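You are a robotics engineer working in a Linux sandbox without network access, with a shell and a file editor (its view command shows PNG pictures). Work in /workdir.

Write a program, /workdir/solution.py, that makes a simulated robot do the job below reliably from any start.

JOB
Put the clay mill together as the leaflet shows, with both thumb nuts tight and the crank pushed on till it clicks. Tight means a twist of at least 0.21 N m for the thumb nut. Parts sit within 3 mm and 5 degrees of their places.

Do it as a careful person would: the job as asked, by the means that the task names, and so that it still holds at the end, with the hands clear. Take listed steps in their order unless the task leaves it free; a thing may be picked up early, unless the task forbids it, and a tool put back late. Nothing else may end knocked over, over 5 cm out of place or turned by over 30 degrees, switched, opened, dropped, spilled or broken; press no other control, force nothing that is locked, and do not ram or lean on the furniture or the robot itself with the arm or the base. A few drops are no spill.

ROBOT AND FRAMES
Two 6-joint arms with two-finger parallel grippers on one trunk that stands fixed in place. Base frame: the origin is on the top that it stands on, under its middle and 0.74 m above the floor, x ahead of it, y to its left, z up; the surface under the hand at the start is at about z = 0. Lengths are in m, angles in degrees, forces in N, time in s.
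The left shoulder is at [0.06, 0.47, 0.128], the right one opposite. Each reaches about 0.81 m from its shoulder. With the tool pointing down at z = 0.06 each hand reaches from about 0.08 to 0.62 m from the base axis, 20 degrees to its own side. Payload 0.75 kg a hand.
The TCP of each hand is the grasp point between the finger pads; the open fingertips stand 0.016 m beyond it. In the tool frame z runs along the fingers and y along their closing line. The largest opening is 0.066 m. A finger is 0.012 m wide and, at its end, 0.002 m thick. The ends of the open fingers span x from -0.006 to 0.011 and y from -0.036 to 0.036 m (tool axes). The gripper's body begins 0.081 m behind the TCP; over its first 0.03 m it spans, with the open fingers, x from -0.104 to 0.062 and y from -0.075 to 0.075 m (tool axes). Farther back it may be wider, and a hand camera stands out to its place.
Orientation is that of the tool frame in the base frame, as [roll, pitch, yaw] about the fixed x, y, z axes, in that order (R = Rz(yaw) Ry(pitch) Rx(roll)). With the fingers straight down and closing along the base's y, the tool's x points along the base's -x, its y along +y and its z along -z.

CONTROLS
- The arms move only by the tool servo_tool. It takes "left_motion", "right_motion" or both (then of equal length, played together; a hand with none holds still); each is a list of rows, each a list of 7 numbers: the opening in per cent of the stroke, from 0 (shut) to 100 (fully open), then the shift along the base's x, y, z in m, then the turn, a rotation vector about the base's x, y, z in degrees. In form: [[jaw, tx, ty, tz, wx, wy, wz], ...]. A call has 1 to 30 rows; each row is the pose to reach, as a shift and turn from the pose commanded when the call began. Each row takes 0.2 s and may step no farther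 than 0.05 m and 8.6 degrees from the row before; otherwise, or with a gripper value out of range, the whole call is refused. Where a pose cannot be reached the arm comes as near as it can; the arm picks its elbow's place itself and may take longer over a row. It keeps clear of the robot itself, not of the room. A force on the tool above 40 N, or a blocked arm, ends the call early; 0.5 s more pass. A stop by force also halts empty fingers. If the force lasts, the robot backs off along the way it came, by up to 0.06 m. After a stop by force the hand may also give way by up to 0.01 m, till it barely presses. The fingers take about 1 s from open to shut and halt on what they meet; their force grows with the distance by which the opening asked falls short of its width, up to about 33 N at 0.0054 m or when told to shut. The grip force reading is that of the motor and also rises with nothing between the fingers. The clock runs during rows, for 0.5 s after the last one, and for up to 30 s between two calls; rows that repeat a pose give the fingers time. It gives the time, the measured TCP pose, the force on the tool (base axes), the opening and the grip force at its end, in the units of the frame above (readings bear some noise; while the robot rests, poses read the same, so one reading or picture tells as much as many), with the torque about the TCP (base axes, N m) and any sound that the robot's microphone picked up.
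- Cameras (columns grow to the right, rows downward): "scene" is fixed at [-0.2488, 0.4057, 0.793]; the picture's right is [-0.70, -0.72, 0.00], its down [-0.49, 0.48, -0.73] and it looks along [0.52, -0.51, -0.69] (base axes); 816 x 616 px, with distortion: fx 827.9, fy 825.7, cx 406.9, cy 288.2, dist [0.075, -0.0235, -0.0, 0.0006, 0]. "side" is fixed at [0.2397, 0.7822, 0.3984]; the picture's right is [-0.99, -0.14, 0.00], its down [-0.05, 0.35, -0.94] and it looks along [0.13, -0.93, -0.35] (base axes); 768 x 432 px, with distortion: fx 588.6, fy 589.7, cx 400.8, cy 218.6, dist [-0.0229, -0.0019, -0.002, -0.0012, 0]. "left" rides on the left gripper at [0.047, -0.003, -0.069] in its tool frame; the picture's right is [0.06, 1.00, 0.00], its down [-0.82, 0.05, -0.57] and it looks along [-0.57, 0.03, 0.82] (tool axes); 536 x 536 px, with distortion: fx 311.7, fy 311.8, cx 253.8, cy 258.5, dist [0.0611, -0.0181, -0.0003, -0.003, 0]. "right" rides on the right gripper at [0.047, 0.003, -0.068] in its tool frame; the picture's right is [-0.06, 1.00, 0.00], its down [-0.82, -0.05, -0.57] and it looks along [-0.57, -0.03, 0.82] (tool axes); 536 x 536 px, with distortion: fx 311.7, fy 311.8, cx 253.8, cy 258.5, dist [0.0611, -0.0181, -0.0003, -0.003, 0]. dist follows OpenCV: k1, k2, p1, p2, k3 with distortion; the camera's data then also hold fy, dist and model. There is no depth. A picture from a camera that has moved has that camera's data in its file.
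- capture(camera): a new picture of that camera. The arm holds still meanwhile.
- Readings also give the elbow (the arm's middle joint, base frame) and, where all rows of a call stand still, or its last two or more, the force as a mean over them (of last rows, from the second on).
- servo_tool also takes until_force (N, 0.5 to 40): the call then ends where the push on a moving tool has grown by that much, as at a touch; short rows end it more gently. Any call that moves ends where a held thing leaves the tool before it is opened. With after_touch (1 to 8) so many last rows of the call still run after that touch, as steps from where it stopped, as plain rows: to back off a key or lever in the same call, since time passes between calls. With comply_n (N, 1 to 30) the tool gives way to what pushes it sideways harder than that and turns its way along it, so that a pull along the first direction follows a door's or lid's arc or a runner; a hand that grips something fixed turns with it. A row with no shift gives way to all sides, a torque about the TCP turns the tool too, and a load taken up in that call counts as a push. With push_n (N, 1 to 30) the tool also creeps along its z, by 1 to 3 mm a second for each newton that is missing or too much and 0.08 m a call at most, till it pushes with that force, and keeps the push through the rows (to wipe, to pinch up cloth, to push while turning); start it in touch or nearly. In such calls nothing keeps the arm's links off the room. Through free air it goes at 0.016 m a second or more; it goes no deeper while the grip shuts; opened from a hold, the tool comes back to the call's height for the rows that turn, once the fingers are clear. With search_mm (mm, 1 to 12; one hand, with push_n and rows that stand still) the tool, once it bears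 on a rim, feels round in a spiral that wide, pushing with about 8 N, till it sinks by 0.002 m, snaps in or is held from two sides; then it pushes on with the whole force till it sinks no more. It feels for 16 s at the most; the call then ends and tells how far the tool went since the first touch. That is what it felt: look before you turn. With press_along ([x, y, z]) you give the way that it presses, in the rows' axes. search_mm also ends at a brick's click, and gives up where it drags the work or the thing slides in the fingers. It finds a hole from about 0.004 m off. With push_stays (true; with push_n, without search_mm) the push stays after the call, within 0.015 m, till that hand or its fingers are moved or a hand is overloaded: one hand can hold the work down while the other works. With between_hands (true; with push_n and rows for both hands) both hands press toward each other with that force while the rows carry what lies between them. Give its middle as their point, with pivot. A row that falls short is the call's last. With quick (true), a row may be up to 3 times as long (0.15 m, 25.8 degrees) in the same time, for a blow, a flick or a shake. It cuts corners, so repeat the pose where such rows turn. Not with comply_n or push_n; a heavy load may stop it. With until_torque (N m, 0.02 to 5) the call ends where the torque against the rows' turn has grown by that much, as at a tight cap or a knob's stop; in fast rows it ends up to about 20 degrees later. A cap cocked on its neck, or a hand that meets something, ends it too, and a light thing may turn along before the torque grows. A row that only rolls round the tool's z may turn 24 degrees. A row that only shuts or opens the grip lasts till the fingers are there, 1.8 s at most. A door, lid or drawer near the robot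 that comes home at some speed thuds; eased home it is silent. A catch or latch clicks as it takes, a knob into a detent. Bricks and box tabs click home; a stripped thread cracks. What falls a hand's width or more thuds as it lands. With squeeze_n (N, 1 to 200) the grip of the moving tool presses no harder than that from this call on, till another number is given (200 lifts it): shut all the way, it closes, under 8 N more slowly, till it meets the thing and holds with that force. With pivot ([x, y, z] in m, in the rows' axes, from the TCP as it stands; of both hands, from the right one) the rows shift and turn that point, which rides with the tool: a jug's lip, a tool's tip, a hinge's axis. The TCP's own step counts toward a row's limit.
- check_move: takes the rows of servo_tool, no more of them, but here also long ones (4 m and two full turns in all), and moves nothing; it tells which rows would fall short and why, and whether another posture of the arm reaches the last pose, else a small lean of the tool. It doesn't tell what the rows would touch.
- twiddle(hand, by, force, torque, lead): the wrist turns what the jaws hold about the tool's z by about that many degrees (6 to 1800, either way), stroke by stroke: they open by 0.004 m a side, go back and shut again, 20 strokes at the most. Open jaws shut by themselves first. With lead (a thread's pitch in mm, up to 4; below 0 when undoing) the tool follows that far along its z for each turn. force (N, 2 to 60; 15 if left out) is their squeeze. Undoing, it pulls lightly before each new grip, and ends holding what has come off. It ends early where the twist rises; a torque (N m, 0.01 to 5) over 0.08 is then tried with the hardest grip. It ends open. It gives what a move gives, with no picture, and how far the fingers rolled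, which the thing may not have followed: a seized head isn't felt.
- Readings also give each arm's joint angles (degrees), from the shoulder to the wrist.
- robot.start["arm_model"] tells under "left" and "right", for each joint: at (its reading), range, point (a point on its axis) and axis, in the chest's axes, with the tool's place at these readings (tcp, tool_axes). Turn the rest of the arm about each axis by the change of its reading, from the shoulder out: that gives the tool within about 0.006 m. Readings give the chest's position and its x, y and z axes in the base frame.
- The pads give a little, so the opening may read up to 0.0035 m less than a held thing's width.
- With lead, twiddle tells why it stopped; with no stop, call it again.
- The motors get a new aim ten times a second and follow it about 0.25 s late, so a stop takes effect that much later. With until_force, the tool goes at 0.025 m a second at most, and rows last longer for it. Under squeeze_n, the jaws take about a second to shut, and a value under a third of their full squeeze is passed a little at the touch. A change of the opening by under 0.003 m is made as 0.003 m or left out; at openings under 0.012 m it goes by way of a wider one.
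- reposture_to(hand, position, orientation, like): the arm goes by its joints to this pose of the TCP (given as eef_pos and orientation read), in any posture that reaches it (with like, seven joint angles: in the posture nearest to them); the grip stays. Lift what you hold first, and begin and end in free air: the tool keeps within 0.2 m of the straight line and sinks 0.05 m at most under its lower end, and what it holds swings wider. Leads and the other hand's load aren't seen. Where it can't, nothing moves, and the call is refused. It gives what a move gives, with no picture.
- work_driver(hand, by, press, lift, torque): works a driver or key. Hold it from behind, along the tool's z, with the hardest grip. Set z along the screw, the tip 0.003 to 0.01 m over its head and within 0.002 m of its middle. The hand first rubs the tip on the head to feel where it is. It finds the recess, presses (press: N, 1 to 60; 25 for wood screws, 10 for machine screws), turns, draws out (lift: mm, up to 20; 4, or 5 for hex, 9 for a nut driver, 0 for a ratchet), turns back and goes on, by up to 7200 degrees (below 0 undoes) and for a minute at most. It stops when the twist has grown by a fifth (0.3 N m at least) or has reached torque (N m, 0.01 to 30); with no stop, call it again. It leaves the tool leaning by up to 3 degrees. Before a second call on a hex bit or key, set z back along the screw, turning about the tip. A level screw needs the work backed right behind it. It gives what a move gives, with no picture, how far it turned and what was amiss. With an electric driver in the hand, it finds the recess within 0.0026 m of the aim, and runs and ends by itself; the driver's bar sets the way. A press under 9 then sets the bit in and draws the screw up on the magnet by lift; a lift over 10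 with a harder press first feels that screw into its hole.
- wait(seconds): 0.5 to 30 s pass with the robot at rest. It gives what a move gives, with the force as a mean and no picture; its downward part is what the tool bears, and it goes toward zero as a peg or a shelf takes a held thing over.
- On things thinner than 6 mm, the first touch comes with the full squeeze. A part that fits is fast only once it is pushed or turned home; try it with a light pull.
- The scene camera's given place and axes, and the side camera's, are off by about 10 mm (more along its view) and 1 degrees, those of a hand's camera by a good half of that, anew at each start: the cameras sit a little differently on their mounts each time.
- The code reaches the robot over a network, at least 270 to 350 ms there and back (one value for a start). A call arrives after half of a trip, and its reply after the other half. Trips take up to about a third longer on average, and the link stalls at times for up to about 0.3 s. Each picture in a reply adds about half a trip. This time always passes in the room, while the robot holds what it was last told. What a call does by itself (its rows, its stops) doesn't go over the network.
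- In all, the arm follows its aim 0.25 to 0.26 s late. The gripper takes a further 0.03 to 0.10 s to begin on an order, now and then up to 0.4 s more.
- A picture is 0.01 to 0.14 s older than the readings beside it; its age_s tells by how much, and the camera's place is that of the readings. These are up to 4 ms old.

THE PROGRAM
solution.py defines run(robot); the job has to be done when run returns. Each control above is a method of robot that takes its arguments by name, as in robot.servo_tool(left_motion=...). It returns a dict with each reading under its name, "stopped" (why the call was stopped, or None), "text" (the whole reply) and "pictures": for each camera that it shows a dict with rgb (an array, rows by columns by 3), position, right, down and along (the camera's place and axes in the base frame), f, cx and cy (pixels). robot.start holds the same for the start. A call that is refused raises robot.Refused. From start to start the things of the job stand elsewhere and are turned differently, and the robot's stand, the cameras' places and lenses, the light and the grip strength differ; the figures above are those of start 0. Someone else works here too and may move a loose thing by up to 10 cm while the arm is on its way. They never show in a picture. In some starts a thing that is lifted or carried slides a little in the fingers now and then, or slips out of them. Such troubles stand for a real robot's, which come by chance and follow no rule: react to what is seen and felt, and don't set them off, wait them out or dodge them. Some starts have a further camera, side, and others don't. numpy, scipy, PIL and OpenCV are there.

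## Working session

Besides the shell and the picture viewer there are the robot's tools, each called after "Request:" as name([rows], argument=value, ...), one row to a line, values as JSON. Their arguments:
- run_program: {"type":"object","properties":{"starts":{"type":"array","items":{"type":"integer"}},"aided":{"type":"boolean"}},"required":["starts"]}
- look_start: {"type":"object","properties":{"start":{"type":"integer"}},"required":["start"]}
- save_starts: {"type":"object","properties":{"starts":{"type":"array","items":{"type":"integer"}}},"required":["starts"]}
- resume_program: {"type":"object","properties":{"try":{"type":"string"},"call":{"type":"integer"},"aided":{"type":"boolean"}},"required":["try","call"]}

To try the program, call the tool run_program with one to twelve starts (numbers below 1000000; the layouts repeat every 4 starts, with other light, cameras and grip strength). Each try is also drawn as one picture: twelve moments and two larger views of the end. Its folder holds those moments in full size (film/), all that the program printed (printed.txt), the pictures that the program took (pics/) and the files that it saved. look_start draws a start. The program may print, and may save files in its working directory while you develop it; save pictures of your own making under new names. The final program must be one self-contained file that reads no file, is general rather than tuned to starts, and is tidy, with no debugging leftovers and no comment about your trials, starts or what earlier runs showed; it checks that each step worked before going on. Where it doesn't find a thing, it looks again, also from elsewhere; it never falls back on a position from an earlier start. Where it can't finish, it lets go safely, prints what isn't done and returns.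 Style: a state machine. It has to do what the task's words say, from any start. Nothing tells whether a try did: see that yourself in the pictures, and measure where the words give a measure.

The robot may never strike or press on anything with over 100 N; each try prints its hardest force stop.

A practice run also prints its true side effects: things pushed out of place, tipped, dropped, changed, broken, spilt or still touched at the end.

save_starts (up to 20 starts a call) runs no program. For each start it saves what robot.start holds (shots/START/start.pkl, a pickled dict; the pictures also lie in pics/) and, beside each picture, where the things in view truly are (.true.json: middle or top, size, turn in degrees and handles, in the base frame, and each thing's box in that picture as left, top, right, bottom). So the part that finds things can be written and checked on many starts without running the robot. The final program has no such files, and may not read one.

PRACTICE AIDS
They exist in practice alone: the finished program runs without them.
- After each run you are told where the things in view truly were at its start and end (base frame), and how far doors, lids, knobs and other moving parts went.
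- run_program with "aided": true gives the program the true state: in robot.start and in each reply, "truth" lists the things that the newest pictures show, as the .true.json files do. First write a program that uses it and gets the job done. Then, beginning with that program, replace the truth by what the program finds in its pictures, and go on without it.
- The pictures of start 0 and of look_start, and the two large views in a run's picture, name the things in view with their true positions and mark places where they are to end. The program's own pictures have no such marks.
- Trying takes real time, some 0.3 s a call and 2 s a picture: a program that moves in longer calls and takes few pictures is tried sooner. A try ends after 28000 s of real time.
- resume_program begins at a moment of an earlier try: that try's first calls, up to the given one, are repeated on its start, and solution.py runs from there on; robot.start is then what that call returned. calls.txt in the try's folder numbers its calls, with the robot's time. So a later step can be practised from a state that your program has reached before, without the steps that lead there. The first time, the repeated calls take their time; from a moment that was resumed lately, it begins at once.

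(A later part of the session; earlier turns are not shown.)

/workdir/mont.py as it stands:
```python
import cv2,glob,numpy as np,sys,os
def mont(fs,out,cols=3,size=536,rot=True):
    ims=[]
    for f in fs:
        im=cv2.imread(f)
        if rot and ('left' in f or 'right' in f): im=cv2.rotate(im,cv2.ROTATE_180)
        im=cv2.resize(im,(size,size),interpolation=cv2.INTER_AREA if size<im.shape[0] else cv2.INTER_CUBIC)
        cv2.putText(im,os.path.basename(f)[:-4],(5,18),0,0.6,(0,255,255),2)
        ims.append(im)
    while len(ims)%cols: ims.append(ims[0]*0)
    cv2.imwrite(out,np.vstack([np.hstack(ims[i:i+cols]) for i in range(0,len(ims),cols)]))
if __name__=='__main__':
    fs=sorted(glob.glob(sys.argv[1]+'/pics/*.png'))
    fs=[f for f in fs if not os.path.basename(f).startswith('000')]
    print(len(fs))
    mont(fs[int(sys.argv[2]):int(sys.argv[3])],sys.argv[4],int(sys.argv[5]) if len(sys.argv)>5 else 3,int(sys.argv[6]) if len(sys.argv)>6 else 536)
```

Request:
run_program(starts=[0,2,3,4,6,9,11,13], aided=true)

```text
start 0: the program ran to its end; ended at 103 s after 58 calls; force stops 0; side effects: none; picture: runs/008_start0/film.png
truly, at the start (base frame, m): brass bearing middle [0.176, 0.042, 0.011], turned -87.0 degrees; middle bearing middle [0.275, 0.046, 0.019], turned -86.0 degrees; top bearing middle [0.222, 0.229, 0.016], turned -65.0 degrees; bridge bar middle [0.407, -0.039, 0.006], turned -61.0 degrees; brass bearing middle [0.252, 0.093, 0.011], turned -103.0 degrees; middle bearing middle [0.202, 0.146, 0.019], turned -111.0 degrees; top bearing middle [0.36, 0.093, 0.016], turned -87.0 degrees; bridge bar middle [0.446, 0.063, 0.006], turned -116.0 degrees; drive roller middle [0.224, -0.4, 0.026], turned 33.0 degrees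; top roller middle [0.286, -0.347, 0.026], turned -147.0 degrees; feed guide middle [0.405, -0.466, 0.009], turned -87.0 degrees; thumb nut middle [0.362, 0.146, 0.007], turned -82.0 degrees; thumb nut middle [0.507, 0.219, 0.007], turned -103.0 degrees; crank middle [0.435, -0.275, 0.01], turned 6.0 degrees; roller rest middle [0.252, -0.369, 0.014], turned -57.0 degrees; pegged heart middle [0.284, 0.401, 0.016], turned -92.0 degrees
truly, at the end (base frame, m): brass bearing middle [0.176, 0.042, 0.011], turned -87.0 degrees; middle bearing middle [0.275, 0.046, 0.019], turned -86.0 degrees; top bearing middle [0.222, 0.229, 0.016], turned -65.0 degrees; bridge bar middle [0.407, -0.039, 0.006], turned -61.0 degrees; brass bearing middle [0.252, 0.093, 0.011], turned -103.0 degrees; middle bearing middle [0.202, 0.146, 0.019], turned -111.0 degrees; top bearing middle [0.36, 0.093, 0.016], turned -87.0 degrees; bridge bar middle [0.446, 0.063, 0.006], turned -116.0 degrees; drive roller middle [0.224, -0.4, 0.026], turned 33.0 degrees; top roller middle [0.286, -0.347, 0.026], turned -147.0 degrees; feed guide middle [0.405, -0.466, 0.009], turned -87.0 degrees; thumb nut middle [0.362, 0.146, 0.007], turned -82.0 degrees; thumb nut middle [0.507, 0.219, 0.007], turned -103.0 degrees; crank middle [0.435, -0.275, 0.01], turned 6.0 degrees; pegged heart middle [0.284, 0.401, 0.016], turned -92.0 degrees; pegged heart middle [0.284, 0.457, 0.016], turned -93.0 degrees

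start 2: the program ran to its end; ended at 104 s after 58 calls; force stops 0; side effects: none; picture: runs/008_start2/film.png
truly, at the start (base frame, m): brass bearing middle [0.114, 0.137, 0.011], turned -129.0 degrees; middle bearing middle [0.307, 0.167, 0.019], turned -103.0 degrees; top bearing middle [0.165, 0.321, 0.016], turned -93.0 degrees; bridge bar middle [0.419, 0.072, 0.006], turned -55.0 degrees; brass bearing middle [0.192, 0.131, 0.011], turned -111.0 degrees; middle bearing middle [0.211, 0.235, 0.019], turned -104.0 degrees; top bearing middle [0.296, 0.31, 0.016], turned -94.0 degrees; bridge bar middle [0.382, 0.236, 0.006], turned -61.0 degrees; drive roller middle [0.119, -0.24, 0.026], turned 5.0 degrees; top roller middle [0.199, -0.222, 0.026], turned -175.0 degrees; feed guide middle [0.44, -0.34, 0.009], turned -60.0 degrees; thumb nut middle [0.46, 0.203, 0.007], turned -88.0 degrees; thumb nut middle [0.362, 0.369, 0.007], turned -123.0 degrees; crank middle [0.501, -0.158, 0.01], turned 1.0 degrees; pegged star middle [0.343, 0.501, 0.016], turned -97.0 degrees; pegged heart middle [0.284, 0.501, 0.016], turned -92.0 degrees
truly, at the end (base frame, m): brass bearing middle [0.114, 0.137, 0.011], turned -129.0 degrees; middle bearing middle [0.307, 0.167, 0.019], turned -103.0 degrees; top bearing middle [0.165, 0.321, 0.016], turned -93.0 degrees; bridge bar middle [0.419, 0.072, 0.006], turned -55.0 degrees; brass bearing middle [0.192, 0.131, 0.011], turned -111.0 degrees; middle bearing middle [0.211, 0.235, 0.019], turned -104.0 degrees; top bearing middle [0.296, 0.31, 0.016], turned -94.0 degrees; bridge bar middle [0.382, 0.236, 0.006], turned -61.0 degrees; drive roller middle [0.119, -0.24, 0.026], turned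 5.0 degrees; top roller middle [0.199, -0.222, 0.026], turned -175.0 degrees; feed guide middle [0.44, -0.34, 0.009], turned -60.0 degrees; thumb nut middle [0.46, 0.203, 0.007], turned -88.0 degrees; thumb nut middle [0.362, 0.369, 0.007], turned -123.0 degrees; crank middle [0.501, -0.158, 0.01], turned 1.0 degrees; pegged heart middle [0.284, 0.501, 0.016], turned -92.0 degrees; pegged bear middle [0.23, 0.501, 0.016], turned -84.0 degrees

start 3: the program ran to its end; ended at 105 s after 58 calls; force stops 0; side effects: none; picture: runs/008_start3/film.png
truly, at the start (base frame, m): brass bearing middle [0.123, 0.081, 0.011], turned -116.0 degrees; middle bearing middle [0.22, 0.206, 0.019], turned -116.0 degrees; top bearing middle [0.154, 0.226, 0.016], turned -86.0 degrees; bridge bar middle [0.364, 0.188, 0.006], turned -66.0 degrees; brass bearing middle [0.288, 0.176, 0.011], turned -85.0 degrees; middle bearing middle [0.304, 0.248, 0.019], turned -115.0 degrees; top bearing middle [0.243, 0.343, 0.016], turned -102.0 degrees; bridge bar middle [0.404, 0.266, 0.006], turned -99.0 degrees; drive roller middle [0.246, -0.313, 0.026], turned 1.0 degrees; top roller middle [0.327, -0.302, 0.026], turned -179.0 degrees; feed guide middle [0.401, -0.322, 0.009], turned -89.0 degrees; thumb nut middle [0.459, 0.193, 0.007], turned -81.0 degrees; thumb nut middle [0.474, 0.25, 0.007], turned -59.0 degrees; crank middle [0.454, -0.153, 0.01], turned 20.0 degrees; roller rest middle [0.286, -0.302, 0.014], turned -89.0 degrees; pegged star middle [0.343, 0.501, 0.016], turned -97.0 degrees
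truly, at the end (base frame, m): brass bearing middle [0.123, 0.081, 0.011], turned -116.0 degrees; middle bearing middle [0.22, 0.206, 0.019], turned -116.0 degrees; top bearing middle [0.154, 0.226, 0.016], turned -86.0 degrees; bridge bar middle [0.364, 0.188, 0.006], turned -66.0 degrees; brass bearing middle [0.288, 0.176, 0.011], turned -85.0 degrees; middle bearing middle [0.304, 0.248, 0.019], turned -115.0 degrees; top bearing middle [0.243, 0.343, 0.016], turned -102.0 degrees; bridge bar middle [0.404, 0.266, 0.006], turned -99.0 degrees; drive roller middle [0.246, -0.313, 0.026], turned 1.0 degrees; top roller middle [0.327, -0.302, 0.026], turned -179.0 degrees; feed guide middle [0.401, -0.322, 0.009], turned -89.0 degrees; thumb nut middle [0.459, 0.193, 0.007], turned -81.0 degrees; thumb nut middle [0.474, 0.25, 0.007], turned -59.0 degrees; crank middle [0.454, -0.153, 0.01], turned 20.0 degrees; pegged bear middle [0.23, 0.501, 0.016], turned -84.0 degrees; pegged bear middle [0.23, 0.557, 0.016], turned -97.0 degrees

start 4: the program ran to its end; ended at 103 s after 58 calls; force stops 0; side effects: none; picture: runs/008_start4/film.png
truly, at the start (base frame, m): brass bearing middle [0.176, 0.042, 0.011], turned -87.0 degrees; middle bearing middle [0.275, 0.046, 0.019], turned -86.0 degrees; top bearing middle [0.222, 0.229, 0.016], turned -65.0 degrees; bridge bar middle [0.407, -0.039, 0.006], turned -61.0 degrees; brass bearing middle [0.252, 0.093, 0.011], turned -103.0 degrees; middle bearing middle [0.202, 0.146, 0.019], turned -111.0 degrees; top bearing middle [0.36, 0.093, 0.016], turned -87.0 degrees; bridge bar middle [0.446, 0.063, 0.006], turned -116.0 degrees; drive roller middle [0.224, -0.4, 0.026], turned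 33.0 degrees; top roller middle [0.286, -0.347, 0.026], turned -147.0 degrees; feed guide middle [0.405, -0.466, 0.009], turned -87.0 degrees; thumb nut middle [0.362, 0.146, 0.007], turned -82.0 degrees; thumb nut middle [0.507, 0.219, 0.007], turned -103.0 degrees; crank middle [0.435, -0.275, 0.01], turned 6.0 degrees; roller rest middle [0.252, -0.369, 0.014], turned -57.0 degrees; pegged star middle [0.343, 0.401, 0.016], turned -97.0 degrees
truly, at the end (base frame, m): brass bearing middle [0.176, 0.042, 0.011], turned -87.0 degrees; middle bearing middle [0.275, 0.046, 0.019], turned -86.0 degrees; top bearing middle [0.222, 0.229, 0.016], turned -65.0 degrees; bridge bar middle [0.407, -0.039, 0.006], turned -61.0 degrees; brass bearing middle [0.252, 0.093, 0.011], turned -103.0 degrees; middle bearing middle [0.202, 0.146, 0.019], turned -111.0 degrees; top bearing middle [0.36, 0.093, 0.016], turned -87.0 degrees; bridge bar middle [0.446, 0.063, 0.006], turned -116.0 degrees; drive roller middle [0.224, -0.4, 0.026], turned 33.0 degrees; top roller middle [0.286, -0.347, 0.026], turned -147.0 degrees; feed guide middle [0.405, -0.466, 0.009], turned -87.0 degrees; thumb nut middle [0.362, 0.146, 0.007], turned -82.0 degrees; thumb nut middle [0.507, 0.219, 0.007], turned -103.0 degrees; crank middle [0.435, -0.275, 0.01], turned 6.0 degrees; pegged heart middle [0.284, 0.401, 0.016], turned -92.0 degrees; pegged heart middle [0.284, 0.457, 0.016], turned -93.0 degrees

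start 6: the program ran to its end; ended at 107 s after 58 calls; force stops 0; side effects: none; picture: runs/008_start6/film.png
truly, at the start (base frame, m): brass bearing middle [0.114, 0.137, 0.011], turned -129.0 degrees; middle bearing middle [0.307, 0.167, 0.019], turned -103.0 degrees; top bearing middle [0.165, 0.321, 0.016], turned -93.0 degrees; bridge bar middle [0.419, 0.072, 0.006], turned -55.0 degrees; brass bearing middle [0.192, 0.131, 0.011], turned -111.0 degrees; middle bearing middle [0.211, 0.235, 0.019], turned -104.0 degrees; top bearing middle [0.296, 0.31, 0.016], turned -94.0 degrees; bridge bar middle [0.382, 0.236, 0.006], turned -61.0 degrees; drive roller middle [0.119, -0.24, 0.026], turned 5.0 degrees; top roller middle [0.199, -0.222, 0.026], turned -175.0 degrees; feed guide middle [0.44, -0.34, 0.009], turned -60.0 degrees; thumb nut middle [0.46, 0.203, 0.007], turned -88.0 degrees; thumb nut middle [0.362, 0.369, 0.007], turned -123.0 degrees; crank middle [0.501, -0.158, 0.01], turned 1.0 degrees; pegged heart middle [0.284, 0.501, 0.016], turned -92.0 degrees; pegged star middle [0.343, 0.501, 0.016], turned -97.0 degrees
truly, at the end (base frame, m): brass bearing middle [0.114, 0.137, 0.011], turned -129.0 degrees; middle bearing middle [0.307, 0.167, 0.019], turned -103.0 degrees; top bearing middle [0.165, 0.321, 0.016], turned -93.0 degrees; bridge bar middle [0.419, 0.072, 0.006], turned -55.0 degrees; brass bearing middle [0.192, 0.131, 0.011], turned -111.0 degrees; middle bearing middle [0.211, 0.235, 0.019], turned -104.0 degrees; top bearing middle [0.296, 0.31, 0.016], turned -94.0 degrees; bridge bar middle [0.382, 0.236, 0.006], turned -61.0 degrees; drive roller middle [0.119, -0.24, 0.026], turned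 5.0 degrees; top roller middle [0.199, -0.222, 0.026], turned -175.0 degrees; feed guide middle [0.44, -0.34, 0.009], turned -60.0 degrees; thumb nut middle [0.46, 0.203, 0.007], turned -88.0 degrees; thumb nut middle [0.362, 0.369, 0.007], turned -123.0 degrees; crank middle [0.501, -0.158, 0.01], turned 1.0 degrees; pegged heart middle [0.284, 0.501, 0.016], turned -92.0 degrees; pegged bear middle [0.23, 0.501, 0.016], turned -84.0 degrees

start 9: the program ran to its end; ended at 102 s after 58 calls; force stops 0; side effects: none; picture: runs/008_start9/film.png
truly, at the start (base frame, m): brass bearing middle [0.15, 0.116, 0.011], turned -64.0 degrees; middle bearing middle [0.221, 0.222, 0.019], turned -113.0 degrees; top bearing middle [0.286, 0.373, 0.016], turned -80.0 degrees; bridge bar middle [0.412, 0.182, 0.006], turned -65.0 degrees; brass bearing middle [0.279, 0.148, 0.011], turned -116.0 degrees; middle bearing middle [0.296, 0.226, 0.019], turned -101.0 degrees; top bearing middle [0.226, 0.311, 0.016], turned -86.0 degrees; bridge bar middle [0.379, 0.242, 0.006], turned -78.0 degrees; drive roller middle [0.199, -0.317, 0.026], turned -14.0 degrees; top roller middle [0.281, -0.327, 0.026], turned 166.0 degrees; feed guide middle [0.447, -0.34, 0.009], turned -85.0 degrees; thumb nut middle [0.345, 0.298, 0.007], turned -67.0 degrees; thumb nut middle [0.432, 0.317, 0.007], turned -96.0 degrees; crank middle [0.436, -0.129, 0.01], turned -12.0 degrees; roller rest middle [0.241, -0.317, 0.014], turned -104.0 degrees; pegged heart middle [0.284, 0.501, 0.016], turned -92.0 degrees
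truly, at the end (base frame, m): brass bearing middle [0.15, 0.116, 0.011], turned -64.0 degrees; middle bearing middle [0.221, 0.222, 0.019], turned -113.0 degrees; top bearing middle [0.286, 0.373, 0.016], turned -80.0 degrees; bridge bar middle [0.412, 0.182, 0.006], turned -65.0 degrees; brass bearing middle [0.279, 0.148, 0.011], turned -116.0 degrees; middle bearing middle [0.296, 0.226, 0.019], turned -101.0 degrees; top bearing middle [0.226, 0.311, 0.016], turned -86.0 degrees; bridge bar middle [0.379, 0.242, 0.006], turned -78.0 degrees; drive roller middle [0.199, -0.317, 0.026], turned -14.0 degrees; top roller middle [0.281, -0.327, 0.026], turned 166.0 degrees; feed guide middle [0.447, -0.34, 0.009], turned -85.0 degrees; thumb nut middle [0.345, 0.298, 0.007], turned -67.0 degrees; thumb nut middle [0.432, 0.317, 0.007], turned -96.0 degrees; crank middle [0.436, -0.129, 0.01], turned -12.0 degrees; pegged heart middle [0.284, 0.501, 0.016], turned -92.0 degrees; pegged bear middle [0.23, 0.501, 0.016], turned -84.0 degrees

start 11: the program ran to its end; ended at 104 s after 58 calls; force stops 0; side effects: none; picture: runs/008_start11/film.png
truly, at the start (base frame, m): brass bearing middle [0.123, 0.081, 0.011], turned -116.0 degrees; middle bearing middle [0.22, 0.206, 0.019], turned -116.0 degrees; top bearing middle [0.154, 0.226, 0.016], turned -86.0 degrees; bridge bar middle [0.364, 0.189, 0.006], turned -66.0 degrees; brass bearing middle [0.288, 0.176, 0.011], turned -85.0 degrees; middle bearing middle [0.304, 0.248, 0.019], turned -115.0 degrees; top bearing middle [0.243, 0.344, 0.016], turned -102.0 degrees; bridge bar middle [0.404, 0.267, 0.006], turned -99.0 degrees; drive roller middle [0.246, -0.313, 0.026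], turned 1.0 degrees; top roller middle [0.327, -0.302, 0.026], turned -179.0 degrees; feed guide middle [0.401, -0.322, 0.009], turned -89.0 degrees; thumb nut middle [0.458, 0.193, 0.007], turned -81.0 degrees; thumb nut middle [0.474, 0.25, 0.007], turned -59.0 degrees; crank middle [0.454, -0.153, 0.01], turned 20.0 degrees; pegged star middle [0.343, 0.501, 0.016], turned -97.0 degrees; minute hand middle [0.446, 0.48, 0.006], turned -90.0 degrees
truly, at the end (base frame, m): brass bearing middle [0.123, 0.081, 0.011], turned -116.0 degrees; middle bearing middle [0.22, 0.206, 0.019], turned -116.0 degrees; top bearing middle [0.154, 0.226, 0.016], turned -86.0 degrees; bridge bar middle [0.364, 0.189, 0.006], turned -66.0 degrees; brass bearing middle [0.288, 0.176, 0.011], turned -85.0 degrees; middle bearing middle [0.304, 0.248, 0.019], turned -115.0 degrees; top bearing middle [0.243, 0.344, 0.016], turned -102.0 degrees; bridge bar middle [0.404, 0.267, 0.006], turned -99.0 degrees; drive roller middle [0.246, -0.313, 0.026], turned 1.0 degrees; top roller middle [0.327, -0.302, 0.026], turned -179.0 degrees; feed guide middle [0.401, -0.322, 0.009], turned -89.0 degrees; thumb nut middle [0.458, 0.193, 0.007], turned -81.0 degrees; thumb nut middle [0.474, 0.25, 0.007], turned -59.0 degrees; crank middle [0.454, -0.153, 0.01], turned 20.0 degrees; pegged heart middle [0.284, 0.501, 0.016], turned -92.0 degrees; pegged bear middle [0.23, 0.501, 0.016], turned -84.0 degrees

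start 13: the program ran to its end; ended at 106 s after 58 calls; force stops 0; side effects: none; picture: runs/008_start13/film.png
truly, at the start (base frame, m): brass bearing middle [0.15, 0.116, 0.011], turned -64.0 degrees; middle bearing middle [0.221, 0.222, 0.019], turned -113.0 degrees; top bearing middle [0.286, 0.373, 0.016], turned -80.0 degrees; bridge bar middle [0.412, 0.181, 0.006], turned -65.0 degrees; brass bearing middle [0.279, 0.148, 0.011], turned -116.0 degrees; middle bearing middle [0.296, 0.226, 0.019], turned -101.0 degrees; top bearing middle [0.226, 0.311, 0.016], turned -86.0 degrees; bridge bar middle [0.379, 0.242, 0.006], turned -78.0 degrees; drive roller middle [0.199, -0.317, 0.026], turned -14.0 degrees; top roller middle [0.28, -0.327, 0.026], turned 166.0 degrees; feed guide middle [0.447, -0.34, 0.009], turned -85.0 degrees; thumb nut middle [0.345, 0.298, 0.007], turned -67.0 degrees; thumb nut middle [0.432, 0.317, 0.007], turned -96.0 degrees; crank middle [0.435, -0.129, 0.01], turned -12.0 degrees; pegged star middle [0.343, 0.501, 0.016], turned -97.0 degrees; minute hand middle [0.446, 0.48, 0.006], turned -90.0 degrees
truly, at the end (base frame, m): brass bearing middle [0.15, 0.116, 0.011], turned -64.0 degrees; middle bearing middle [0.221, 0.222, 0.019], turned -113.0 degrees; top bearing middle [0.286, 0.373, 0.016], turned -80.0 degrees; bridge bar middle [0.412, 0.181, 0.006], turned -65.0 degrees; brass bearing middle [0.279, 0.148, 0.011], turned -116.0 degrees; middle bearing middle [0.296, 0.226, 0.019], turned -101.0 degrees; top bearing middle [0.226, 0.311, 0.016], turned -86.0 degrees; bridge bar middle [0.379, 0.242, 0.006], turned -78.0 degrees; drive roller middle [0.199, -0.317, 0.026], turned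 -14.0 degrees; top roller middle [0.28, -0.327, 0.026], turned 166.0 degrees; feed guide middle [0.447, -0.34, 0.009], turned -85.0 degrees; thumb nut middle [0.345, 0.298, 0.007], turned -67.0 degrees; thumb nut middle [0.432, 0.317, 0.007], turned -96.0 degrees; crank middle [0.435, -0.129, 0.01], turned -12.0 degrees; pegged heart middle [0.284, 0.501, 0.016], turned -92.0 degrees; pegged bear middle [0.23, 0.501, 0.016], turned -84.0 degrees
```

```bash
cd /workdir && export OPENBLAS_NUM_THREADS=1 && python3 mont.py runs/008_start4 0 18 v/a.png 6 280
```

```text
18
```

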